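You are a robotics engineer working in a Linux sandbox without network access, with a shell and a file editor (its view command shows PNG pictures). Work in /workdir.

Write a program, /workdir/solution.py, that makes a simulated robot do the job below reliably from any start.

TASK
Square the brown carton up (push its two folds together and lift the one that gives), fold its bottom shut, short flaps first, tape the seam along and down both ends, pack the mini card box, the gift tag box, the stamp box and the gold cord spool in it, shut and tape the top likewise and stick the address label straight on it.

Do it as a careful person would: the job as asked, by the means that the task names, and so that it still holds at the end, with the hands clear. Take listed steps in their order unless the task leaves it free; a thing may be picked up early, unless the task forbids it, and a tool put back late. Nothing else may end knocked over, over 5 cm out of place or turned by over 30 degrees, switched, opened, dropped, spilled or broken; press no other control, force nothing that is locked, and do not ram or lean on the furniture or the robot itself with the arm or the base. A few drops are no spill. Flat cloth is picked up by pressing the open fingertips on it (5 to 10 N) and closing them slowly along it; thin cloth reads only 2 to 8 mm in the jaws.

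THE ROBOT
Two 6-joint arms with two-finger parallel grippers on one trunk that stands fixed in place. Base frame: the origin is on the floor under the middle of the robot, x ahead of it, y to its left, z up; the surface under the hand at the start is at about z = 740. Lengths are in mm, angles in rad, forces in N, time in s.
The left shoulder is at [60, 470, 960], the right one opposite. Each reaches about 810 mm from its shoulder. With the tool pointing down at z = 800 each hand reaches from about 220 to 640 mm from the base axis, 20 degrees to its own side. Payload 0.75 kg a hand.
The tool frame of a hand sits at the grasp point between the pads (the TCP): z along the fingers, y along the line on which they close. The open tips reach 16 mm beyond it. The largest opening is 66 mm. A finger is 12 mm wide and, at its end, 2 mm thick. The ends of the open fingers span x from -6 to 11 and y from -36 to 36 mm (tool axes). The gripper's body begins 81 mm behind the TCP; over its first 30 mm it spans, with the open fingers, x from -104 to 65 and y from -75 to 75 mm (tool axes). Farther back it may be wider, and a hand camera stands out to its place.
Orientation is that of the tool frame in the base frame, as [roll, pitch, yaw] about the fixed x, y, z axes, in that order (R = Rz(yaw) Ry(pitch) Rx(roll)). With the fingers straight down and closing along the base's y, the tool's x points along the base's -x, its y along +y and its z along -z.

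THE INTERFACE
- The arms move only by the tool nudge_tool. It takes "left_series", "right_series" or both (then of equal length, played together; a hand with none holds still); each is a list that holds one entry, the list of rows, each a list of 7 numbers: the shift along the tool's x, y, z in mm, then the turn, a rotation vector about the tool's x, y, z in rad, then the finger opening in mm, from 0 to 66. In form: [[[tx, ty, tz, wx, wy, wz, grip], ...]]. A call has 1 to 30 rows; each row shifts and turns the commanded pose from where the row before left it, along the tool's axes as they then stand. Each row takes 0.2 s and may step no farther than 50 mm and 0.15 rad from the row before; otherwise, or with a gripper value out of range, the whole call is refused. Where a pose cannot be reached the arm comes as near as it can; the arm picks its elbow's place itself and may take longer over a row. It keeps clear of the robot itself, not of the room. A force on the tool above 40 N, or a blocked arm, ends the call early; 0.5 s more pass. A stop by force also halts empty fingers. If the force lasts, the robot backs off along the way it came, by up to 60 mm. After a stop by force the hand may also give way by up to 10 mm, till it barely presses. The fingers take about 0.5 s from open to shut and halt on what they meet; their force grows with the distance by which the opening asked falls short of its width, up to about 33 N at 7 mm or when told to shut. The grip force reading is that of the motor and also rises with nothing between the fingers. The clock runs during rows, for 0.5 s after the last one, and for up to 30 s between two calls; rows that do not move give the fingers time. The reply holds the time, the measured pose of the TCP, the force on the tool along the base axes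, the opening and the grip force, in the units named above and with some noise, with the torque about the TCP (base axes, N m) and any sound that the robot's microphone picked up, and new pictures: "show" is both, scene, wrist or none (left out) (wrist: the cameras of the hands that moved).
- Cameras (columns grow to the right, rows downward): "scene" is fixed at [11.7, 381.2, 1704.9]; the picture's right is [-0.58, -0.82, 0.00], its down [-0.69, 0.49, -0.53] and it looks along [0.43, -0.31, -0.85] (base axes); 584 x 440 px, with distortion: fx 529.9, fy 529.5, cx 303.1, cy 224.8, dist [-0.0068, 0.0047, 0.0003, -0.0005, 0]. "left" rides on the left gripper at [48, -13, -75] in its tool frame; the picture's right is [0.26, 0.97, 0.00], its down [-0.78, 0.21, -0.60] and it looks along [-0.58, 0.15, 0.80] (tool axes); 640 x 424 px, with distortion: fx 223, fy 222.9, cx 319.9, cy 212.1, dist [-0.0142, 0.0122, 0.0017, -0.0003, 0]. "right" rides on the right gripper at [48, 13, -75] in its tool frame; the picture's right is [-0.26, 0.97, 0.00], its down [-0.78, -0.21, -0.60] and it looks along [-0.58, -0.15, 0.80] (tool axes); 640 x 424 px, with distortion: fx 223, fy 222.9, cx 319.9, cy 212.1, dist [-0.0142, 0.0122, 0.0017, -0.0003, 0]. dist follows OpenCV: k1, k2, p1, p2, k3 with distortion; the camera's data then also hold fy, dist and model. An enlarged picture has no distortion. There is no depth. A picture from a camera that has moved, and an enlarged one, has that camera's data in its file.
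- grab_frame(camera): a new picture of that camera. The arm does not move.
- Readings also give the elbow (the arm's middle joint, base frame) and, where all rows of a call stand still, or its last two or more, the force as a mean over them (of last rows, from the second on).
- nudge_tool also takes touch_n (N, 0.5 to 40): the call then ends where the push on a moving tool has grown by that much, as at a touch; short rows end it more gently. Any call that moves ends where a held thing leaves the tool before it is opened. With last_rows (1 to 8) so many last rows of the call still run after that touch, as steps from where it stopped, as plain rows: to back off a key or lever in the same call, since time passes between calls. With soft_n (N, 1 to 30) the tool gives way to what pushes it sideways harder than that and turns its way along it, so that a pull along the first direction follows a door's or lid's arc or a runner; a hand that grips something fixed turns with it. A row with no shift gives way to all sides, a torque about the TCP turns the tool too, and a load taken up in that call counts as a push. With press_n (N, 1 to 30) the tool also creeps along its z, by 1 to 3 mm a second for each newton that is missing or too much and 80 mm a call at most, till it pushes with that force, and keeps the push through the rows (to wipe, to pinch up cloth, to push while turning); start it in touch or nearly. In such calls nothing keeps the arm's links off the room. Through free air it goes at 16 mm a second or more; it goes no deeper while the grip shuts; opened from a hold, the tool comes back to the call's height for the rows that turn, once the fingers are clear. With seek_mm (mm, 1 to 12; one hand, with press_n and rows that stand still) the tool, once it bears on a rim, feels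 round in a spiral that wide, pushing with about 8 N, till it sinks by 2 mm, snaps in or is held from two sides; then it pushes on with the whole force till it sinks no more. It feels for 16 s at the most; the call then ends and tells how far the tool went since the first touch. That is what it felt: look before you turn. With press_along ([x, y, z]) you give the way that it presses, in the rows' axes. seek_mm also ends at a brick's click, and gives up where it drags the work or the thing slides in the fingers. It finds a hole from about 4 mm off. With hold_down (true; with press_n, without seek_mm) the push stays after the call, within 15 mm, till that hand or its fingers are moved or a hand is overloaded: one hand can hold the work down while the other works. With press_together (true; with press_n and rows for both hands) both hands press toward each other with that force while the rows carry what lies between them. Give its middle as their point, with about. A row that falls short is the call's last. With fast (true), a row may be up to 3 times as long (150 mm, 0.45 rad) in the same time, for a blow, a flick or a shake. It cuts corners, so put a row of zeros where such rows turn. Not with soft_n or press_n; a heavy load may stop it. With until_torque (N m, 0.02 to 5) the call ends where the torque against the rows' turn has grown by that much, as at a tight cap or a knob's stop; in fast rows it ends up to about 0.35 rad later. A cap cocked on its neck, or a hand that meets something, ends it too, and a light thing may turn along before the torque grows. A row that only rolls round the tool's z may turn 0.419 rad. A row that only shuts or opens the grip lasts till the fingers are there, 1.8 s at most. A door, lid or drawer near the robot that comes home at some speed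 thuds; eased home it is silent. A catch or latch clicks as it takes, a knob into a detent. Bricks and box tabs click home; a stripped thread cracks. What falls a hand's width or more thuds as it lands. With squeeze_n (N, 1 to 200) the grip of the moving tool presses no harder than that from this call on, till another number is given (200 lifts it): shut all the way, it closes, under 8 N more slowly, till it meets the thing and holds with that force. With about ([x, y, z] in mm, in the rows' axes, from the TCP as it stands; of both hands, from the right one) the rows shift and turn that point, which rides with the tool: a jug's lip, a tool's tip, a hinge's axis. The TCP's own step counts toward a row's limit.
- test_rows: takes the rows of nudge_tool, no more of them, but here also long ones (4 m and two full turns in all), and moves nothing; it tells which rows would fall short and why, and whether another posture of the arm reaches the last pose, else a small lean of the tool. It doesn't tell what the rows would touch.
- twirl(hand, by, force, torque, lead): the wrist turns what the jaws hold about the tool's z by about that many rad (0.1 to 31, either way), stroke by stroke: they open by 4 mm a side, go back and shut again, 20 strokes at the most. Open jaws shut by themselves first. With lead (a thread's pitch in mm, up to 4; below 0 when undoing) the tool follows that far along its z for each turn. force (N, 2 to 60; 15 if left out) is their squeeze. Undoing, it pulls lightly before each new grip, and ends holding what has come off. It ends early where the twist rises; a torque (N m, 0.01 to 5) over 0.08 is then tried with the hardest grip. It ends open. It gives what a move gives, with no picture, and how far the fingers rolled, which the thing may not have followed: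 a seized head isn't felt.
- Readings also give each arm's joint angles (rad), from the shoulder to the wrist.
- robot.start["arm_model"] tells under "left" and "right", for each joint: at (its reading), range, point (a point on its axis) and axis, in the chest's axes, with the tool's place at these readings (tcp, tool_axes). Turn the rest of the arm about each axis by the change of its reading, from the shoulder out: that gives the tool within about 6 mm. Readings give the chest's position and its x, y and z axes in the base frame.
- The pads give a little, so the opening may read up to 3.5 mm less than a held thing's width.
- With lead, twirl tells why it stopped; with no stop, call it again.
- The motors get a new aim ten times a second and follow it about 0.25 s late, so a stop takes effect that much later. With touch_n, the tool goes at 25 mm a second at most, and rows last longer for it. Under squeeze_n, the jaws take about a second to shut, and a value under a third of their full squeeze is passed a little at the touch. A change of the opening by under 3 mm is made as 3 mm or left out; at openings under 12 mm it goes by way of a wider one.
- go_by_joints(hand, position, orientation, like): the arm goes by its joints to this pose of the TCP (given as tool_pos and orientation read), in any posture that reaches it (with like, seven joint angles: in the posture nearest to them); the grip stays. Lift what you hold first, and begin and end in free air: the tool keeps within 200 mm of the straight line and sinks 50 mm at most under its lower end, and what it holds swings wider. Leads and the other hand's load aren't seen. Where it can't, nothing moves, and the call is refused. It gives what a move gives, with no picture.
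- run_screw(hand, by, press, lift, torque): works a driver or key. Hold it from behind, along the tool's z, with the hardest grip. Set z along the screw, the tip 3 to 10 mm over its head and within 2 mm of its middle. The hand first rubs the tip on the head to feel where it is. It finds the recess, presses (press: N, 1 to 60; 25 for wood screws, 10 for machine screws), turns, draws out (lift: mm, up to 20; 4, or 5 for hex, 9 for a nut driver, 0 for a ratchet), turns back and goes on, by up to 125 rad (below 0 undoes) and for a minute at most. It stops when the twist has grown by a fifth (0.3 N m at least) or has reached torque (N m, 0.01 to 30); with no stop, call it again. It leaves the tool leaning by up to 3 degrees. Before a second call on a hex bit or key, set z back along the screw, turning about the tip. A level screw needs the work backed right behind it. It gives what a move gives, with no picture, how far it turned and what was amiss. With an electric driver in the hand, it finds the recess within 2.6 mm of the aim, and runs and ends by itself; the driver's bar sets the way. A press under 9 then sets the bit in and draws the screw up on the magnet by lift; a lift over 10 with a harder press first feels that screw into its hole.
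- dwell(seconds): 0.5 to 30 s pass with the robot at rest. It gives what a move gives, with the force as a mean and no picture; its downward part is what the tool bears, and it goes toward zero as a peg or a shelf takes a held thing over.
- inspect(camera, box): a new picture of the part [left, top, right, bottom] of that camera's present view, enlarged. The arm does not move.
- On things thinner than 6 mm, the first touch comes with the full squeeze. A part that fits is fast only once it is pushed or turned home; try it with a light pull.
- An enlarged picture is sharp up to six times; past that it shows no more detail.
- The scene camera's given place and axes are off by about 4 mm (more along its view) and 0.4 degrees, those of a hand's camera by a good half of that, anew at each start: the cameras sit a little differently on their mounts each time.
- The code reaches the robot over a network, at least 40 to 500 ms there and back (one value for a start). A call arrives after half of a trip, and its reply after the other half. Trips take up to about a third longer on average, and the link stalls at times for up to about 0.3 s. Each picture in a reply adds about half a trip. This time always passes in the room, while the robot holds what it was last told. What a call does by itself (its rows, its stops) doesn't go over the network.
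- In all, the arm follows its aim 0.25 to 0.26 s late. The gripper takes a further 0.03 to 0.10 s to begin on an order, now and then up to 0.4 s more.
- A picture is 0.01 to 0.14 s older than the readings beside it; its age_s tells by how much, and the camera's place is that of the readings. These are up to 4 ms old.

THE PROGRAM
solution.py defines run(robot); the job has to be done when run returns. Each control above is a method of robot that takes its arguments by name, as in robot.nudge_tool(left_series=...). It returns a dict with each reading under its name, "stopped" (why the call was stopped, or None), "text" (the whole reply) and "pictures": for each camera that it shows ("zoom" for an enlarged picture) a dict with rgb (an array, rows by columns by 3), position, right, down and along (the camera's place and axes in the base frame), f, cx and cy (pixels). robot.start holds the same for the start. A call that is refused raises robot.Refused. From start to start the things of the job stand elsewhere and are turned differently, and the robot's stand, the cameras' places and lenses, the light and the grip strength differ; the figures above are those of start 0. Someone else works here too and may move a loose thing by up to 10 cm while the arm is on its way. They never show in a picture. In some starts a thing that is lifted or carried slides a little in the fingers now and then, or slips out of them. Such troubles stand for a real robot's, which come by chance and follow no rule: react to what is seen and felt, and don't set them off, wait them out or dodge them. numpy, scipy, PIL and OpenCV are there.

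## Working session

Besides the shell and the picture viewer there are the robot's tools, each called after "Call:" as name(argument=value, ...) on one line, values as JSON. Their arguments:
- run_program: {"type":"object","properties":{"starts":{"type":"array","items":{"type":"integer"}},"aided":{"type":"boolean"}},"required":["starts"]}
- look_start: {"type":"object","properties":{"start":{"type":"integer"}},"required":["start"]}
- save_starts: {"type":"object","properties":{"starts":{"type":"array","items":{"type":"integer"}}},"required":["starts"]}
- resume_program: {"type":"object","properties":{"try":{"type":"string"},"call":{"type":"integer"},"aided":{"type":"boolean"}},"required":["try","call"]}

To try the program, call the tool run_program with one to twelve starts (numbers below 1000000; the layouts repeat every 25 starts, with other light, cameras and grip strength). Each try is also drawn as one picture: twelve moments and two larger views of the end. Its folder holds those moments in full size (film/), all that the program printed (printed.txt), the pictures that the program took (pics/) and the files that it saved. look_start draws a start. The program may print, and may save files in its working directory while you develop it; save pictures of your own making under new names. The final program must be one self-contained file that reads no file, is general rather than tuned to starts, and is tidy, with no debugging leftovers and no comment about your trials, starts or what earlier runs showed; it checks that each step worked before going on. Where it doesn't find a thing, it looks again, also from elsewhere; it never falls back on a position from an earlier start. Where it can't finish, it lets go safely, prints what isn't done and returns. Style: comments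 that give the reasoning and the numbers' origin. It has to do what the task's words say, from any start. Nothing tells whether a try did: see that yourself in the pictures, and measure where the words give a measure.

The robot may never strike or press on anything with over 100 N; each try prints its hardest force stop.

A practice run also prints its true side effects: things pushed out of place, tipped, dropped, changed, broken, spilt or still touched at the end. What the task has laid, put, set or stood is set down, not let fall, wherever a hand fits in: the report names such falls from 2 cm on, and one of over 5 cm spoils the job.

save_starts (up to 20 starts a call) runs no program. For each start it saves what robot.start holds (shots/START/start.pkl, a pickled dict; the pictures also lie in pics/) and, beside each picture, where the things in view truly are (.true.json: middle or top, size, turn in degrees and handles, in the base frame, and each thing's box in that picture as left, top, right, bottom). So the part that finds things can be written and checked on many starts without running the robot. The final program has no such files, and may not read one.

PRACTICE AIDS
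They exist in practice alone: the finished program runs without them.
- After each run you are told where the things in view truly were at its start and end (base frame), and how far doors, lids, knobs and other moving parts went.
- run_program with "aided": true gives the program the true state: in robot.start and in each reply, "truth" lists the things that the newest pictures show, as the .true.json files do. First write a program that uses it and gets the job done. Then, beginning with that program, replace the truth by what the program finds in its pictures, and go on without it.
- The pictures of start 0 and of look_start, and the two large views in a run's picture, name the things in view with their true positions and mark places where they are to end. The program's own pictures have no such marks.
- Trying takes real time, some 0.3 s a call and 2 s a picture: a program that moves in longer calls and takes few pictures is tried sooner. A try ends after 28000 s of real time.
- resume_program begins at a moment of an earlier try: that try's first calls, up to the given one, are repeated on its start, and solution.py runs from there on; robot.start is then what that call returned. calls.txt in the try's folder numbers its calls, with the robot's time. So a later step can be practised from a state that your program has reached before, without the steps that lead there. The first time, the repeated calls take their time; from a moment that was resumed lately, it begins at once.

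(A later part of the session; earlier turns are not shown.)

```bash
cd /workdir && cat src/e_plan.py src/f_things.py
```

```text
# ---------------------------------------------------------------------------
# Keeping clear. An arm is covered by balls, everything else by boxes (pose, half size).
# ---------------------------------------------------------------------------
TIP = 16.0      # the fingertips reach this far beyond the TCP


def tip_pose(point, R):
    """Tool pose that has the middle of its fingertips at this point."""
    return pose(np.asarray(point, float) - TIP * R[:, 2], R)


def box(T, low, high):
    """The box between two corners given in the frame T."""
    low, high = np.array(low, float), np.array(high, float)
    return T @ pose((low + high) / 2), np.abs(high - low) / 2


def box_corners(boxes):
    signs = np.array([[i, j, k] for i in (-1, 1) for j in (-1, 1) for k in (-1, 1)])
    return np.concatenate([at(T, signs * half) for T, half in boxes])


def hand_balls(width, side):
    """Rows of x, y, z, radius (tool frame) and the clearance wanted, which is least near the fingertips."""
    balls = [(2, j * width / 2, TIP - 3, 6, -12) for j in (-1, 1)]      # the tips themselves are meant to touch
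    for back in (9, 16, 25, 36, 50, 66, 82):
        # Seen in the hand cameras: a finger widens and thickens by 0.39 mm for each mm behind its tip.
        wide, thick = min(4 + 0.39 * back, 28), min(2 + 0.39 * back, 26)
        balls += [(i * (wide - thick / 2), j * (width + thick) / 2, TIP - back, thick / 2, 0.12 * (back - 9))
                  for i in (-1, 0, 1) for j in (-1, 1)]
    balls += [(x, y, -86, 14, 10) for x in (-8, 8) for y in (-62, -40, -14, 14, 40, 62)]               # rail
    balls += [(x, y, -78, 5, 10) for x in (-16, 16) for y in (-71, 71)]
    balls += [(56, -13 * side, -81, 15, 10), (35, -13 * side, -95, 14, 10)]                            # camera
    balls += [(x, y, z, 20, 10) for x in (-50, -74, -98) for y in (-9, 9) for z in (-108, -132)]       # bracket
    balls += [(0, 0, -120, 28, 12), (0, 0, -160, 38, 12), (0, 0, -200, 44, 12)]                        # wrist
    return np.array(balls, float)


def arm_balls(arm, Q, width=None):
    """Middles (postures x balls x 3), radii and wanted clearances of an arm and of what it carries."""
    chain, Q = arm.chain, np.atleast_2d(Q)
    hand = hand_balls(arm.grip if width is None else width, chain.side)
    if arm.carried is not None:
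        hand = np.vstack([hand, arm.carried])
    upper = Rotation.from_euler("ZY", np.c_[Q[:, 0], Q[:, 1] + chain.crook]).as_matrix()
    fore = Rotation.from_euler("ZY", np.c_[Q[:, 0], Q[:, 1] + Q[:, 2]]).as_matrix()
    R = fore @ Rotation.from_euler("ZYZ", Q[:, 3:]).as_matrix()
    elbow = chain.shoulder + chain.upper * upper[:, :, 2]
    wrist = elbow + chain.fore * fore[:, :, 2]
    share = np.linspace(0, 0.84, 6)[None, :, None]
    middles = np.concatenate([wrist[:, None] + (hand[:, :3] + chain.hand * Z) @ R.transpose(0, 2, 1),
                              elbow[:, None] + share * (wrist - elbow)[:, None]], 1)
    return middles, np.r_[hand[:, 3], [42.0] * 6], np.r_[hand[:, 4], [15.0] * 6]


class Obstacles:
    def __init__(self, boxes, other=None):
        """other: the balls of the other arm, as arm_balls gives them for one posture."""
        self.frames = np.array([inv(T)[:3] for T, _ in boxes])
        self.halves = np.array([half for _, half in boxes])
        self.other = other

    def beside(self, other):
        both = copy.copy(self)
        both.other = other
        return both

    def distance(self, P):
        """From each point to the nearest obstacle; below zero inside one."""
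        local = (P @ self.frames[:, :, :3].reshape(-1, 3).T).reshape(P.shape[:-1] + (-1, 3)) + self.frames[:, :, 3]
        beyond = np.abs(local) - self.halves
        d = (np.linalg.norm(np.maximum(beyond, 0), axis=-1) + np.minimum(beyond.max(-1), 0)).min(-1)
        if self.other is not None:
            middles, radii, _ = self.other
            apart = cdist(P.reshape(-1, 3), middles[0]) - radii - 12     # the robot keeps a margin to itself
            d = np.minimum(d, apart.min(-1).reshape(d.shape))
        return d

    def crowding(self, balls):
        """For each posture, by how much (mm) the arm comes nearer than it should."""
        middles, radii, wanted = balls
        return (radii + wanted - self.distance(middles)).max(-1)


def leans(z, spread, step=10):
    """Directions up to `spread` degrees from z, each with a cost that is 1 at 30 degrees."""
    R = axes(z, x=[0.3, 0.1, 1])
    return [((tilt / 30) ** 2, R @ rz(a) @ ry(tilt * DEG) @ Z) for tilt in np.arange(0, spread + 1, step)
            for a in np.linspace(0, 2 * np.pi, max(1, round(360 * np.sin(tilt * DEG) / step)), endpoint=False)]


def stances(z, spread, closing=None, step=10):
    """Tool rotations that lean from z, with costs; they close as nearly as can be along `closing`, or any way."""
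    if closing is not None:
        return [(cost, axes(d, y=s * np.asarray(closing))) for cost, d in leans(z, spread, step) for s in (1, -1)]
    return [(cost, axes(d, x=[0.3, 0.1, 1]) @ rz(a * DEG)) for cost, d in leans(z, spread, step) for a in range(0, 360, 30)]


def strain(arm, q):
    """Cost of a posture near a joint stop, near the stretched arm or with the wrist straight."""
    chain = arm.chain
    room = min(chain.room(q), chain.room(q - arm.offset), abs(q[4]) - 8 * DEG) / DEG
    spare = (chain.upper + chain.fore) * (1 - np.cos((q[2] - chain.crook) / 2))       # mm of reach that are left
    return 100.0 if room < 4 or spare < 12 else max(0.0, 18 - room, (32 - spare) * 0.8) ** 2 / 150


def choose(arm, options, path, scenes, width=None, limit=12.0, steady=True):
    """The best of the options (cost, choice): path(choice) gives tool poses, each to keep clear of its scene.

    Returns the cost and the choice; 3 mm of missing clearance cost as much as a lean of 30 degrees.
    """
    best, chosen, known = limit, None, {}

    def rate(k, T):
        key = (k, T.round(3).tobytes())      # many options share their first or their last pose
        if key not in known:
            q = arm.solve(T)
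            cost = strain(arm, q)
            if cost < best:
                scene = scenes if isinstance(scenes, Obstacles) else scenes[k]
                cost += max(0.0, scene.crowding(arm_balls(arm, q, width))[0]) / 3
            known[key] = cost, q
        return known[key]

    for cost, choice in sorted(options, key=lambda option: option[0]):
        if cost >= best:
            break
        poses, worst, Q = path(choice), 0.0, {}
        for k in [0, len(poses) - 1] + list(range(1, len(poses) - 1)):
            extra, Q[k] = rate(k, poses[k])
            worst = max(worst, extra)
            if cost + worst >= best:
                break
        else:
            steps = np.abs(np.diff([Q[k] for k in sorted(Q)], axis=0))
            cost += worst + 0.03 * np.abs(Q[0] - arm.aim_q).sum() + 0.1 * steps.sum() + 100 * (steady and (steps > 1.2).any())
            if cost < best:
                best, chosen = cost, choice
    return best, chosen


def choose_both(arms, tasks, scenes, width=None, limit=12.0):
    """As choose, for two arms that move together; tasks has options and path by hand. Each has first pick once."""
    best, chosen = 2 * limit, None
    for first, second in (HANDS, HANDS[::-1]):
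        cost, choice = choose(arms[first], *tasks[first], scenes, width, min(limit, best))
        if choice is None:
            break
        shared = [scene.beside(arm_balls(arms[first], arms[first].solve(T), width)) for scene, T in zip(scenes, tasks[first][1](choice))]
        more, other = choose(arms[second], *tasks[second], shared, width, min(limit, best - cost))
        if other is not None:
            best, chosen = cost + more, {first: choice, second: other}
    return best, chosen


def route(arm, goal, scene):
    """Postures through which the arm gets to the goal. Each of its balls keeps 15 mm more than wanted (20 mm at least),
    except near the ends, where it may be as close as it is there."""
    start = arm.aim_q
    ends, radii, wanted = arm_balls(arm, [start, goal])
    spare = scene.distance(ends) - radii - 2

    def free(a, b):
        middles = arm_balls(arm, np.linspace(a, b, int(np.abs(a - b).max() / 0.035) + 3))[0]
        needed = (spare + 0.06 * np.linalg.norm(middles[:, None] - ends, axis=-1)).min(1)
        return bool((scene.distance(middles) - radii >= np.minimum(np.maximum(wanted + 15, 20), needed)).all())

    def length(*postures):
        return sum(np.linalg.norm((a - b) * [1, 1, 1, 0.4, 0.4, 0.3]) for a, b in zip(postures, postures[1:]))

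    if free(start, goal):
        return [goal]
    dice = np.random.default_rng(0)
    for scatter in (0.25, 0.5):
        # Ways round lie mostly above the straight way, where shoulder and elbow are drawn up.
        stops = start + dice.uniform(-0.1, 1.1, (120, 1)) * (goal - start) + scatter * dice.normal([0, -0.7, -0.4, 0, 0, 0], 1, (120, 6))
        stops = sorted((q for q in stops if arm.chain.room(q) > 0.1 and q[4] * np.sign(goal[4]) > 0.25), key=lambda q: length(start, q, goal))
        outs, ins = [], []
        for q in stops:
            out, home = free(start, q), free(q, goal)
            if out and home:
                return [q, goal]
            outs += [q] * out
            ins += [q] * home
        for a, b in sorted(((a, b) for a in outs for b in ins), key=lambda pair: length(start, *pair, goal))[:60]:
            if free(a, b):
                return [a, b, goal]
    raise Trouble("the %s arm finds no free way" % arm.name)

# ---------------------------------------------------------------------------
# The things. Their sizes were measured in enlarged pictures.
# ---------------------------------------------------------------------------
BOARD = 3.5
LONG, SHORT, FLAP = 220.0, 160.0, 80.0
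WALL_HALF = (47.0, 50.5)        # half height of the short and of the long walls: the long flaps shut over the short ones


class Carton:
    """Four walls round the z axis of the frame T: 0 and 2 are the short ones, at +x and -x, 1 and 3 the long ones.

    skew is the angle between neighbouring walls (90 degrees when square). folds[end, wall] is how far a flap is
    folded in; end 0 is at +z, and that is always the end being worked on.
    """

    def __init__(self, T, skew, folds):
        self.T, self.skew, self.folds = T, skew, np.array(folds, float)

    def but(self, T=None, skew=None, folds=None):
        """A copy with these changes; folds gives new angles of end 0 by wall."""
        other = Carton(self.T if T is None else T, self.skew if skew is None else skew, self.folds)
        for wall, angle in (folds or {}).items():
            other.folds[0, wall] = angle
        return other

    def upended(self):
        """The same carton with its ends' numbers swapped, by half a turn of the frame about x."""
        return Carton(self.T @ pose(R=rx(np.pi)), np.pi - self.skew, self.folds[::-1][:, [0, 3, 2, 1]])

    def sheared(self, skew, held):
        """The carton at another skew, with this wall where it was."""
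        other = self.but(skew=skew)
        return other.but(T=self.wall(held) @ inv(other.wall(held)) @ other.T)

    def wall(self, i):
        """Frame in the middle of a wall's board: x points outward, y along the wall."""
        R = rz((self.skew - np.pi / 2, np.pi / 2)[i % 2] + np.pi * (i // 2))
        middle = (LONG / 2 * X, SHORT / 2 * level(self.skew))[i % 2] * (1, -1)[i // 2]
        return self.T @ pose(middle + R[:, 0] * BOARD / 2, R)

    def flap(self, i, angle=None, end=0):
        """Frame in the middle of a flap's fold: x points out of its outer face, z to its free edge."""
        angle = self.folds[end, i] if angle is None else angle
        return self.wall(i) @ pose(R=rx(np.pi * end)) @ pose(WALL_HALF[i % 2] * Z, ry(-angle))

    def boxes(self, stubs=()):
        """Walls and flaps; of the flaps of end 0 that are named in stubs, which a hand works on, only the inner half."""
        plates = []
        for i in range(4):
            half = (SHORT, LONG)[i % 2] / 2
            plates.append((self.wall(i), np.array([BOARD / 2, half, WALL_HALF[i % 2]])))
            plates += [box(self.flap(i, end=end), [-BOARD / 2, BOARD - half, 0], [BOARD / 2, half - BOARD, FLAP / (1 + (end == 0 and i in stubs))])
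                       for end in (0, 1)]
        return plates

    def outline(self):
        return box_corners(self.boxes())

    def middle(self):
        """Middle of gravity."""
        plates = self.boxes()
        return np.average([T[:3, 3] for T, _ in plates], 0, [half.prod() for _, half in plates])

    def floor(self):
        """Frame on the table under the wall that the carton lies on: x along it, y toward the top flaps."""
        return pose([*self.wall(3)[:2, 3], TABLE], rz(heading(self.T[:3, 0])))

    def on_table(self, clear=0.0):
        return self.but(T=shifted(self.T, (TABLE + clear - self.outline()[:, 2].min()) * Z))


def lying_carton(floor, skew, folds=np.zeros((2, 4))):
    """The carton on a long wall, bottom flaps toward the robot."""
    return Carton(floor @ pose(SHORT / 2 * np.array([np.cos(skew), 0, np.sin(skew)]) + BOARD * Z, rx(np.pi / 2)), skew, folds)


# The tape gun's frame: origin in the middle of its roller, x from the handle to the roller, z along the roller,
# upward as it lies on its side.
ROLLER = 11.8
GUN_HEIGHT = 30.0
GUN_ROLL = np.array([-104.5, 58.5, 0])


def gun_boxes(G):
    roll = [box(G @ pose(GUN_ROLL, rz(a * DEG)), [-54, -22, -30], [54, 22, 28]) for a in (0, 45, 90, 135)]
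    return roll + [box(G, [-60, -14, -30], [13, 40, 26]), box(G, [-302, 19, -19], [-140, 43, 17])]


def gun_balls():
    """As hand_balls, in the gun's frame; the roller itself is left out, since it is meant to touch."""
    rim = [(*(GUN_ROLL + 40 * level(a))[:2], z, 15, 6) for a in np.arange(8) * np.pi / 4 for z in (-15, 14)]
    return np.array(rim + [(x, 31, 0, 19, 8) for x in (-200, -230, -260, -285)] + [(-38, 12, z, 16, 2) for z in (-14, 10)], float)


GUN_TIP = np.array([-184.0, 31, -16])


def gun_grip(tilt):
    """The hand takes the handle just behind the roll, where the weight twists the grip least, leaning forward (degrees)."""
    return tip_pose(GUN_TIP + [0.7 * tilt, 0, 0], axes(ry(-tilt * DEG) @ -Z, y=-Y))


GUN_MIDDLE = np.array([-120.0, 50, 0])
GUN_HELD = np.array([-184.0, 31, -5])


def gun_pose(roller, elevation, way):
    """The gun upright, with its handle pointing along `way` and raised by the elevation (degrees)."""
    return pose(roller, axes(np.cross(Z, way), x=-np.cos(elevation * DEG) * way - np.sin(elevation * DEG) * Z))


# Size of each of the goods, and its place in the carton: toward the left arm, across and above the floor. They
# are piled up at one end, so that the short flap at the other end has room to be creased.
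GOODS = {"mini card box": ((120, 56, 34), (34, 38, 0)), "gift tag box": ((104, 54, 28), (36, -38, 0)),
         "stamp box": ((70, 48, 30), (35, 38, 34)), "gold cord spool": ((46, 46, 34), (35, -38, 28))}
ON_GOODS = 108      # degrees at which the other short flap comes to lie on the pile


def good_boxes(name, G):
    size = np.array(GOODS[name][0], float)
    return [box(G, -size / 2 * [1, 1, 0], size * [0.5, 0.5, 1])]


def good_balls(size):
    """As hand_balls, in the frame on the middle of a good's foot."""
    r = size[2] / 2
    return np.array([(x * (size[0] / 2 - r + 3), y * (size[1] / 2 - r + 3), r, r, 4) for x in (-1, 0, 1) for y in (-1, 1)])


LABEL = (114.0, 76.0)       # its frame lies on the middle of the edge that sticks out, with x along the label
```

```bash
cd /workdir && sed -n 1,430p src/h_job.py
```

```text
# ---------------------------------------------------------------------------
# The job.
# ---------------------------------------------------------------------------
HOLD_DOWN = 20.0                # N on the carton, so that the push on one flap (5 to 6 N, 195 mm up) neither slides nor tips it
SPRING_BACK = 0.585             # a flap that is let go keeps this share of the angle at which it was held
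CARRY = 15.0                    # mm by which the empty carton is lifted when it is moved; dragged, the open tube would shear
PUSH_REACH = 62.0               # mm from a flap's fold to the fingertips that push it
# Opening the carton: skew, distance of the fingertip from the fold that stays down, and elevation of the fingers
# (degrees, mm, degrees). The walls spring back by a third, so they are pushed on to 138 degrees.
SWEEP = np.array([[0, 148, 55], [10, 147, 53], [20, 146, 50], [35, 143, 44], [50, 140, 38], [65, 138, 33], [80, 138, 30],
                  [92, 136, 30], [104, 134, 30], [116, 132, 30], [127, 130, 30], [138, 128, 30]], float)


def flap_torque(wall, degrees):
    """N mm that a flap's fold takes when it is slowly bent by this much from its rest."""
    return (42.0, 58.0)[wall % 2] * np.sign(degrees) * min(abs(degrees), 100) ** 0.5


def pinning(C, R, y=-128.5, z=BOARD + 1.5):
    """The shut fingertips on the near edge of the flat carton, whose floor frame is C."""
    return tip_pose(at(C, [22, y, z]), R)


def lifting(C, choice, pressed=False):
    """Tool poses that take the lower finger of the open hand under the right fold, and on through the sweep."""
    place, steep, bearing, side = choice
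    poses = []
    for skew, r, elevation in SWEEP:
        elevation = (elevation + steep * max(0, 1 - skew / 50)) * DEG
        z = C[:3, :3] @ (np.cos(elevation) * level(np.pi - bearing * DEG) - np.sin(elevation) * Z)
        r = r if pressed else max(r, 166 - skew / 8)
        point = [LONG / 2, place, -1 if pressed else 3] + ry(-skew * DEG) @ [r, 0, -BOARD * np.sin(skew * DEG)]
        poses.append(tip_pose(at(C, point), axes(z, y=side * Z)) @ pose([0, side * OPEN / 2, 0]))
    return poses


class Job:
    def __init__(self, robot):
        self.rig = Rig(robot)
        self.carton = None
        self.things = {"table": [box(np.eye(4), [-300, -1500, TABLE - 200], [1500, 1500, TABLE])],
                       "stand": [box(np.eye(4), [-300, -640, 0], [180, 640, 840])]}

    # -- Getting about ------------------------------------------------------

    def scene(self, carton=None, without=(), more=(), other=None, stubs=()):
        """What an arm has to keep clear of; other is (hand, pose or None) for the other arm."""
        carton = carton or self.carton
        boxes = [b for name, some in self.things.items() if name not in without for b in some] + list(more)
        if carton is not None and "carton" not in without:
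            boxes += carton.boxes(stubs)
        if other is not None:
            arm = self.rig.arms[other[0]]
            other = arm_balls(arm, arm.aim_q if other[1] is None else arm.solve(other[1]))
        return Obstacles(boxes, other)

    def pick(self, hand, options, path, scenes, what, width=0.0):
        cost, choice = choose(self.rig.arms[hand], options, path, scenes, width)
        if choice is None:
            raise Trouble("the %s hand has no room to %s" % (hand, what))
        NOTE("pick", what, hand, cost, choice)
        if cost > 3: WHY(self.rig.arms[hand], path(choice), scenes, width)
        return choice

    def travel(self, rest=0, **poses):
        """Bring the hands to these poses by free ways: both at once, unless they would meet."""
        rig = self.rig
        goals = {h: rig.arms[h].solve(T) for h, T in poses.items()}
        if len(goals) == 2:
            joints = rig.rows_of(rest, **{h: route(rig.arms[h], q, self.scene()) for h, q in goals.items()})
            (a, radii_a, _), (b, radii_b, _) = (arm_balls(rig.arms[h], joints[h]) for h in HANDS)
            apart = np.array([(cdist(p, q) - radii_a[:, None] - radii_b).min() for p, q in zip(a, b)])
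            if apart.min() > min(40, apart[0] - 1, apart[-1] - 1):
                return self.ran(rig.play(joints))
        for h, q in goals.items():
            way = route(rig.arms[h], q, self.scene(other=(HANDS[h == "left"], None)))
            self.ran(rig.play(rig.rows_of(rest, **{h: way})))

    def ran(self, through):
        if not through:
            raise Trouble("an arm met something that it should not have")

    def move(self, **how):
        self.ran(self.rig.move(**how))

    def approach(self, back=55.0, speed=100.0, **poses):
        """Travel to just behind these poses, make sure that the carton is still there, then go in along the fingers."""
        self.travel(rest=1, **{h: T @ pose(-back * Z) for h, T in poses.items()})
        self.confirm()
        self.move(speed=speed, rest=1, **poses)

    def spot(self, wanted, cartons):
        """The place near the wanted one where cartons(place), the states on the way there, keep clear of the other things."""
        others = self.scene(without=("table", "stand", "carton"))
        places = [np.array(wanted) + (x, y) for x in (-20, 0, 20) for y in range(-60, 81, 10)]
        return min(places, key=lambda place: np.linalg.norm((place - wanted) / [25, 40]) + max(
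            0.0, 22 - min(others.distance(c.outline()).min() for c in cartons(place))) / 3)

    # -- Looking ------------------------------------------------------------

    def vantage(self, hand, target, bearing, elevation=46, distance=410):
        """Tool pose whose camera sees the target from about this bearing and elevation (degrees), beside the fingers."""
        arm = self.rig.arms[hand]

        def viewing(choice):
            b, e, roll = np.array(choice) * DEG
            return [gaze(arm, target + distance * (np.cos(e) * level(b) + np.sin(e) * Z), target, -25 * DEG, roll)]

        options = [((b / 25) ** 2 + (e / 12) ** 2 + (roll / 50) ** 2, (bearing + b, elevation + e, roll))
                   for b in range(-40, 41, 10) for e in (-10, 0, 10) for roll in range(-60, 61, 20)]
        return viewing(self.pick(hand, options, viewing, self.scene(), "look", OPEN))[0]

    def shots(self, cameras, points):
        return [self.rig.look(name, points) for name in cameras]

    def see_carton(self):
        """Both hands go up and out to their sides and look at the carton from there."""
        middle = self.carton.middle()
        self.travel(rest=2, **{h: self.vantage(h, middle, 112 * arm.chain.side) for h, arm in self.rig.arms.items()})
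        self.carton = SEE_CARTON(self, "carton", self.shots(HANDS + ("scene",), self.carton.outline()), self.carton)

    def confirm(self):
        seen = SEE_CARTON(self, "confirm", self.shots(HANDS, self.carton.outline()), self.carton)
        if np.linalg.norm(seen.outline() - self.carton.outline(), axis=1).max() > 12:
            raise Trouble("the carton has moved")

    def survey(self):
        rig = self.rig
        self.travel(rest=2, **{h: self.vantage(h, np.array([450, 170 * arm.chain.side, TABLE]), 135 * arm.chain.side, 65, 480)
                               for h, arm in rig.arms.items()})
        SEE_ALL(self, self.shots(HANDS + ("scene",), None))

    # -- Squaring -----------------------------------------------------------

    def plan_square(self, C):
        """Cost, rotation of the left hand and choice for the right one, for opening the carton at this place."""
        rig = self.rig
        scenes = [self.scene(lying_carton(C, max(2, skew) * DEG)) for skew in SWEEP[:, 0]]
        cost, R = choose(rig.left, stances(C[:3, :3] @ [0, 1, -1], 30, closing=Z, step=5), lambda R: [pinning(C, R, -141, 0)] + [pinning(C, R)] * (len(scenes) - 1), scenes, 0.0)
        if R is None:
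            return np.inf, None, None
        # Lifted farther from the held edge than this, the carton would tip over that edge.
        options = [((place + 105) / 25 + (steep / 20) ** 2 + (bearing / 40) ** 2, (place, steep, bearing, side))
                   for place in (-105, -92, -80) for steep in (0, 7, 14, 20) for bearing in range(-30, 51, 10) for side in (1, -1)]
        holder = arm_balls(rig.left, rig.left.solve(pinning(C, R)), 0.0)
        more, choice = choose(rig.right, options, lambda c: lifting(C, c), [scene.beside(holder) for scene in scenes], OPEN)
        return cost + more, R, choice

    def make_room(self):
        """Slide the flat carton to where the left hand can come at its near edge and the right one under its fold."""
        rig, C = self.rig, self.carton.floor()
        outline, hand = at(inv(C), self.carton.outline()), hand_balls(OPEN, -1)
        fingers = at(lifting(np.eye(4), (-105, 7, 0, 1))[0], hand[:, :3])
        tray, gun = (Obstacles(self.things[name]) for name in ("tray", "gun"))
        opened = Obstacles(lying_carton(np.eye(4), SWEEP[-1, 0] * DEG).boxes())
        goods = box_corners([b for name in GOODS for b in self.things[name]])

        def rate(F):
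            # Opened beyond square, the left wall leans out over the goods; beside the gun a finger has to fit in.
            room = np.array([[thing.distance(at(blend(C, F, s), outline)).min() for thing in (tray, gun)] for s in (0, 0.3, 0.6, 1)])
            spare = np.r_[room[-1], opened.distance(at(inv(F), goods)).min(), (gun.distance(at(F, fingers)) - hand[:, 3]).min()]
            x, y, bearing = F[0, 3], F[1, 3], heading(F[:3, 0]) / DEG
            off = np.r_[(x - 485) / 35, (bearing + 86) / 25, max(0, y + x / 2 - bearing - 490) / 25, np.maximum([20, 25, 15, 20] - spare, 0) / 9]
            return off @ off + np.maximum(np.minimum(room[0], 12) - room, 0).sum() + (F is not C) * (0.7 + gap(F, C) @ np.array([0.003, 0.5]))

        places = [C] + [pose([x, C[1, 3] + y, TABLE], rz(a * DEG)) for x in range(440, 516, 15) for y in range(-64, 65, 8) for a in range(-102, -73, 4)]
        best, goal = np.inf, C
        for rough, F in sorted(((rate(F), F) for F in places), key=lambda pair: pair[0])[:40]:
            cost = rough + self.plan_square(F)[0] if rough + 0.8 < best else np.inf
            if cost < best:
                best, goal = cost, F
        NOTE("room", np.round(C[:2, 3]), heading(C[:3, 0]) / DEG, rate(C), "->", np.round(goal[:2, 3]), heading(goal[:3, 0]) / DEG, rate(goal), best)
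        if goal is C:
            return
        frames = [blend(C, goal, s) for s in np.linspace(0, 1, 4)]
        cartons = [lying_carton(F, self.carton.skew) for F in frames]
        scenes = [self.scene(c) for c in cartons]

        def touching(hand, R, up=0.0):
            return [tip_pose(at(F, [-50 if hand == "left" else 170, -65, 3 * BOARD + up]), R) for F in frames]

        # The pads grip only if the fingers lean about the line on which they close.
        options = [(cost, axes(z, y=side * np.cross(z, Z) + 1e-3 * Y)) for cost, z in leans(-Z, 30) for side in (1, -1)]
        _, choices = choose_both(rig.arms, {h: (options, lambda R, h=h: touching(h, R, 3)) for h in HANDS}, scenes, 0.0)
        if choices is None:
            raise Trouble("the hands have no room to slide the carton")
        NOTE("slide", _, *choices.items())
        rig.left.grip = rig.right.grip = 0
        self.approach(**{h: touching(h, R, 10)[0] for h, R in choices.items()})
        paths = {h: [rig.arms[h].pressing(T, -8 * Z + 2.5 * k * unit(poses[-1][:3, 3] - poses[0][:3, 3] + 1e-3)) for T, k in zip(poses, (0, 1, 1, 1))]
                 for h, R in choices.items() for poses in [touching(h, R)]}
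        self.move(speed=40, rest=1, **{h: p[0] for h, p in paths.items()})
        self.move(speed=60, rest=1, **{h: p[1:] for h, p in paths.items()})
        self.carton = cartons[-1]
        self.move(speed=80, **{h: touching(h, R, 50)[-1] for h, R in choices.items()})
        self.see_carton()

    def square_up(self):
        """Push the right fold toward the left one and up. The left hand holds the lower layer, which else lifts along."""
        rig, C = self.rig, self.carton.floor()
        way = C[:3, :3]
        cost, R, choice = self.plan_square(C)
        if choice is None:
            raise Trouble("the hands have no room to open the carton")
        NOTE("square", cost, R, choice)
        arc = lifting(C, choice, pressed=True)
        outside = shifted(arc[0], way @ [22, 0, 8])
        rig.left.grip, rig.right.grip = 0, OPEN
        self.travel(rest=1, left=pinning(C, R, -150, 55), right=shifted(outside, 70 * Z))
        self.confirm()
        self.move(left=pinning(C, R, -142, 12), right=outside, speed=80)
        # The lowest flap juts out 4 mm from under the others. The tip feels for the table, then slides in over that ledge.
        self.move(left=pinning(C, R, -142, -6), speed=25, rest=2)
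        floor = at(rig.left.now, TIP * Z)[2] - TABLE
        self.move(left=[pinning(C, R, -142, floor + 4.5), pinning(C, R, -136, floor + 4.5)], speed=20, rest=2)
        error = at(rig.left.now, TIP * Z)[2] - TABLE - floor - 4.5
        NOTE("floor", floor, error)
        self.move(left=pinning(C, R, -123, floor + 4.5 - error), speed=20, rest=1)
        self.move(left=rig.left.pressing(pinning(C, R, -123, floor + BOARD), -13 * Z), speed=20, rest=1)
        NOTE("down", at(inv(C), at(rig.left.now, TIP * Z)) - floor * Z)
        self.move(right=[shifted(outside, -9 * Z), arc[0]], speed=25, rest=1)
        self.move(right=arc[1:3], speed=40, rest=1)
        TELL(self, "20", lying_carton(C, 20 * DEG))
        self.move(right=arc[3:], speed=80, rest=20)
        TELL(self, "138", lying_carton(C, 138 * DEG))
        self.move(right=arc[-2:4:-1], speed=100)
        self.carton = lying_carton(C, 90 * DEG)
        here = rig.left.now
        self.move(left=shifted(here, way @ [0, -2, 6]), right=arc[5] @ pose(-30 * Z), speed=60, rest=2)
        self.move(left=[shifted(here, way @ d) for d in ([0, -22, 12], [0, -40, 60])], speed=60)
        self.see_carton()

    # -- Turning the carton -------------------------------------------------

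    def facing(self, pair, *cartons):
        """Which of the two walls of a pair each hand works on: the one that looks toward its shoulder."""
        toward = sum(c.wall(pair)[:3, 0] @ Y for c in cartons or [self.carton])
        return {"left": pair + 2 * (toward < 0), "right": pair + 2 * (toward >= 0)}

    def roll(self):
        """Lay the carton that stands with its shut end up on its far side, so that the open end looks toward the robot.

        Only the pads have friction, so each open hand straddles an edge and presses one pad's end on a wall, near the
        corner that is to rise. That makes a free pivot: the lifted carton tips by its own weight, till it hangs beyond
        the angle at which its lowest edge passes under the pivot. That edge is set down, and the carton rolled over it.
        """
        rig, carton = self.rig, self.carton
        up, rising = -Z, -np.sign(carton.T[0, 1]) * Y
        corners = at(inv(carton.T), box_corners(carton.boxes()))
        edge = corners[np.argmin(corners @ (up + rising))]
        pivot = rising * (SHORT / 2 - 17) + up * 26
        hang = 64 * DEG
        axis, spin = np.cross(rising, up), wrap(2 * heading(carton.T[:3, 0]) - np.pi) / -2

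        def lying(place):
            return [carton.but(T=pose([*place, 0], rz(spin) @ carton.T[:3, :3] @ rot(axis * np.pi / 2))).on_table()]

        last, = lying(self.spot((505, -10), lying))
        landing = [last.but(T=last.T @ turn_about(edge, axis * (a - np.pi / 2))) for a in np.linspace(hang - 6 * DEG, np.pi / 2, 4)]
        hanging = at(landing[0].T, pivot) - 0.3 * (at(last.T, pivot) - at(landing[0].T, pivot))
        cartons = [carton]
        for s in np.linspace(0, 1, 7)[1:]:
            R = rz(s * s * spin) @ carton.T[:3, :3] @ rot(axis * s * hang)
            way = (1 - s * s) * at(carton.T, pivot) + s * s * hanging
            cartons.append(carton.but(T=pose(way - R @ pivot, R)).on_table(14 * (s > 0.6)))
        cartons += landing
        walls, scenes = self.facing(0, *cartons), [self.scene(c) for c in cartons]
        turns = [np.arctan2(c.T[2, :3] @ rising, c.T[2, :3] @ up) for c in cartons]

        def holding(hand, choice, off=0.0):
            round_, tilt, slant, side = choice
            poses = []
            for c, turn in zip(cartons, turns):
                n = c.wall(walls[hand])[:3, 0]
                point = at(c.T, pivot)
                point = point + n * (n @ (c.wall(walls[hand])[:3, 3] - point) + BOARD / 2 + off)
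                free = c.T[:3, :3] @ rot(-axis * (round_ * DEG + turn - np.clip(1.2 * (turn - 22 * DEG), 0, 50 * DEG))) @ up
                across = np.sin(tilt * DEG) * free - np.cos(tilt * DEG) * n
                z = rot(across * slant * DEG) @ (-np.cos(tilt * DEG) * free - np.sin(tilt * DEG) * n)
                poses.append(tip_pose(point + across * OPEN / 2, axes(z, y=side * across)))
            return poses

        options = [(((a - 25) / 60) ** 2 + (slant / 25) ** 2 + abs(tilt - 42) / 20, (a, tilt, slant, side))
                   for a in range(-15, 66, 10) for tilt in (42, 50) for slant in (-30, -15, 0, 15, 30) for side in (1, -1)]
        choices = {h: self.pick(h, options, lambda c: holding(h, c, 3), scenes, "take hold of the carton", OPEN) for h in HANDS}
        rig.left.grip = rig.right.grip = OPEN
        self.approach(**{h: holding(h, c, 8)[0] for h, c in choices.items()})
        rig.settle(*HANDS, tries=1)
        paths = {h: [rig.arms[h].pressing(T, -7 * c.wall(walls[h])[:3, 0], [0, -choice[-1] * OPEN / 2, TIP])
                     for T, c in zip(holding(h, choice), cartons)] for h, choice in choices.items()}
        self.move(speed=30, rest=1, **{h: p[0] for h, p in paths.items()})
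        self.move(speed=80, rest=1, **{h: p[1:] for h, p in paths.items()})
        self.carton = last
        away = {h: holding(h, c, 10)[-1] for h, c in choices.items()}
        self.move(speed=60, **{h: [T, T @ pose(-40 * Z)] for h, T in away.items()})
        self.see_carton()

    def steer(self, cartons, walls):
        """Take the carton by the flap of one of these walls, with the hand that is best placed, through these states."""
        rig = self.rig
        plans = [(*self.plan({h: self.pinch(wall, (0, 20, -20, 40, -40, 60, -60), cartons)}, cartons, [wall]), h) for h in HANDS for wall in walls]
        _, paths, hand = min(plans, key=lambda plan: plan[0])
        if paths is None:
            raise Trouble("the hands have no room to take the carton by a flap")
        poses = paths[hand]
        rig.arms[hand].grip = 36
        self.approach(**{hand: poses[0]})
        rig.settle(hand, tries=1)
        rig.fingers(squeeze=18, rows=6, **{hand: 0})
        self.move(speed=90, rest=1, **{hand: poses[1:]})
        self.carton = cartons[-1]
        rig.fingers(**{hand: 36})
        self.move(speed=80, **{hand: poses[-1] @ pose(-55 * Z)})
        self.see_carton()

    def stand_up(self):
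        """Raise the lying carton by its upper flap, so that this end comes on top. Its lowest edge would wedge on the
        table as it passes under the hand, so it is lifted clear by then."""
        carton = self.carton
        axis, spin = unit(np.cross(carton.T[:3, 2], Z)), wrap(2 * heading(carton.T[:3, 0]) - np.pi) / -2

        def raising(place):
            cartons = [carton.but(T=pose(carton.T[:3, 3] + s * np.r_[place - carton.T[:2, 3], 0], rz(s * spin) @ rot(axis * s * np.pi / 2) @ carton.T[:3, :3]))
                       .on_table(np.interp(s, [0.2, 0.45], [0, CARRY])) for s in np.linspace(0, 1, 10)]
            return cartons + [cartons[-1].on_table(2)]

        self.steer(raising(self.spot((435, carton.T[1, 3]), lambda place: raising(place)[3::3])), [1 if carton.T[2, 1] > 0 else 3])

    def swing(self, wanted, bearing):
        """Turn and shift the standing carton by one of its long flaps, till its length lies along the bearing (degrees).
        With goods in it, it is too heavy for the flap and stays on the table."""
        T = self.carton.T
        spin, lift = wrap(2 * (bearing * DEG - heading(T[:3, 0]))) / 2, CARRY if len(self.goods) == len(GOODS) else 3

        def swinging(place):
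            return [self.carton.but(T=pose(T[:3, 3] + s * np.r_[place - T[:2, 3], 0] + up * Z, rz(s * spin) @ T[:3, :3]))
                    for s, up in zip([0, 0.02, 0.25, 0.5, 0.75, 1, 1], [0, lift, lift, lift, lift, lift, 2])]

        place = self.spot(wanted, lambda place: swinging(place)[2::2])
        NOTE("swing", place)
        if np.linalg.norm(place - T[:2, 3]) > 18 or abs(spin) > 6 * DEG:
            self.steer(swinging(place), (1, 3))

    # -- Flaps --------------------------------------------------------------

    def pinch(self, wall, asides, cartons):
        """Options and path for holding a flap between the pads while the carton passes through these states."""
        def path(choice):
            aside, slant, side = choice
            return [c.flap(wall) @ pose([0, aside, FLAP - 10], axes(rx(slant * DEG) @ -Z, y=side * X)) for c in cartons]

        return [(((aside - asides[0]) / 50) ** 2 + (slant / 45) ** 2, (aside, slant, side))
                for aside in asides for slant in range(-50, 51, 10) for side in (1, -1)], path

    def push(self, wall, asides, cartons):
        """Options and path for keeping the shut fingertips on a flap while it goes through these states."""
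        angles = np.array([c.folds[0, wall] for c in cartons]) / DEG
        inward, W = np.sign(angles[-1] - angles[0]), cartons[0].wall(wall)[:3, :3]

        def path(choice):
            R, rise, aside = choice
            return [tip_pose(at(c.flap(wall), [inward * (BOARD / 2 + 2 + 8 * (a == angles[0])), aside, PUSH_REACH]),
                             rot(-W[:, 1] * rise * DEG * (a - angles[0]) / (angles[-1] - angles[0])) @ R) for c, a in zip(cartons, angles)]

        # A finger's sides spread by 21 degrees, so it must lean more than that from the flap to touch with its tip.
        lean = -15 if inward < 0 else 38 - angles[0] / (2 if angles[0] < 0 else 3)
        return [(cost + abs(rise) / 100 + k / 3, (R, rise, aside)) for cost, R in stances(W @ [-np.tan(lean * DEG), -asides[0] / 80, -1], 30, step=15)
                for rise in ((0, -20) if inward < 0 else (0, 20, 35)) for k, aside in enumerate(asides)], path

    def plan(self, tasks, cartons, walls):
        """Cost and tool poses for the tasks (options and path) of one or both hands on the flaps of these walls."""
        arms, scenes = self.rig.arms, [self.scene(c, stubs=walls) for c in cartons[:1] + cartons]
        whole = {h: (options, lambda choice, path=path: [path(choice)[0] @ pose(-55 * Z)] + path(choice)) for h, (options, path) in tasks.items()}
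        if len(tasks) == 2:
            cost, choices = choose_both(arms, whole, scenes, 15.0)
        else:
            (hand, task), = whole.items()
            other = arms[HANDS[hand == "left"]]
            cost, choice = choose(arms[hand], *task, [scene.beside(arm_balls(other, other.q)) for scene in scenes], 15.0)
            choices = choice and {hand: choice}
        NOTE("plan", walls, cost, *(choices or {}).items())
        return cost, choices and {h: tasks[h][1](choice) for h, choice in choices.items()}

    def bend(self, *alternatives, bearing=()):
        """Bend flaps by the best of the alternatives, and return the hands' paths. An alternative has, for one or both
        hands, the method (pinch or push), the wall, the angles (degrees) and the places along the flap.

        The fingertips slide freely, and of two flaps that are pushed against each other the first to yield would take
        all the way. So one hand pinches its flap, or is named in `bearing` and holds the carton down through its flap.
        """
        rig, carton, plans = self.rig, self.carton, []
        for moves in alternatives:
            walls = [wall for _, wall, _, _ in moves.values()]
            cartons = [carton.but(folds=dict(zip(walls, step))) for step in np.transpose([angles for _, _, angles, _ in moves.values()]) * DEG]
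            tasks = {h: method(wall, asides, cartons) for h, (method, wall, _, asides) in moves.items()}
            plans.append((*self.plan(tasks, cartons, walls), moves, cartons))
        _, paths, moves, cartons = min(plans, key=lambda plan: plan[0])
        if paths is None:
            raise Trouble("the hands have no room to fold the flaps")
        forces, pinching = {}, [h for h in moves if moves[h][0] == self.pinch]
        for h, (_, wall, angles, _) in moves.items():
            sizes = [0 if a == angles[0] else HOLD_DOWN if h in bearing and a == angles[-1] else
                     flap_torque(wall, a - carton.folds[0, wall] / DEG) / PUSH_REACH for a in angles]
            forces[h] = np.array([-size * c.flap(wall)[:3, 0] for size, c in zip(sizes, cartons)])
            rig.arms[h].grip = 36 if h in pinching else 0
        self.approach(**{h: p[0] for h, p in paths.items()})
        for h in pinching:
            forces[h] = -forces[HANDS[h == "left"]] * [1, 1, 0]
            rig.settle(h, tries=1)
            rig.fingers(squeeze=30, rows=6, **{h: 0})
        self.move(speed=45, rest=20, **{h: [rig.arms[h].pressing(*pair) for pair in zip(p, forces[h])][1:] for h, p in paths.items()})
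        self.carton = cartons[-1]
        TELL(self, "held")
        return paths

    def let_go(self, paths, walls):
        """Let bent flaps spring back, which they do by about four tenths."""
        self.move(speed=70, **{h: [p[-3], shifted(p[-3] @ pose(-25 * Z), 45 * Z)] for h, p in paths.items()})
        self.carton = self.carton.but(folds={wall: SPRING_BACK * self.carton.folds[0, wall] for wall in walls})
        self.see_carton()

    def flare(self):
        """Bend the long flaps outward, out of the hand's way: the near one between the pads, the far one from inside."""
        near = 3 if self.carton.T[0, 1] > 0 else 1
        rest = self.carton.folds[0] / DEG
        pulled, pushed = np.linspace(rest[near], -48, 5), np.r_[rest[4 - near] + 10, np.linspace(rest[4 - near], -48, 5)[1:]]
        paths = self.bend(*({a: (self.pinch, near, pulled, [0, 20, -20]), b: (self.push, 4 - near, pushed, [0, 20, -20])} for a, b in (HANDS, HANDS[::-1])))
        self.move(speed=70, **{h: p[-3] for h, p in paths.items()})
        self.rig.fingers(**dict.fromkeys(HANDS, 20))
```

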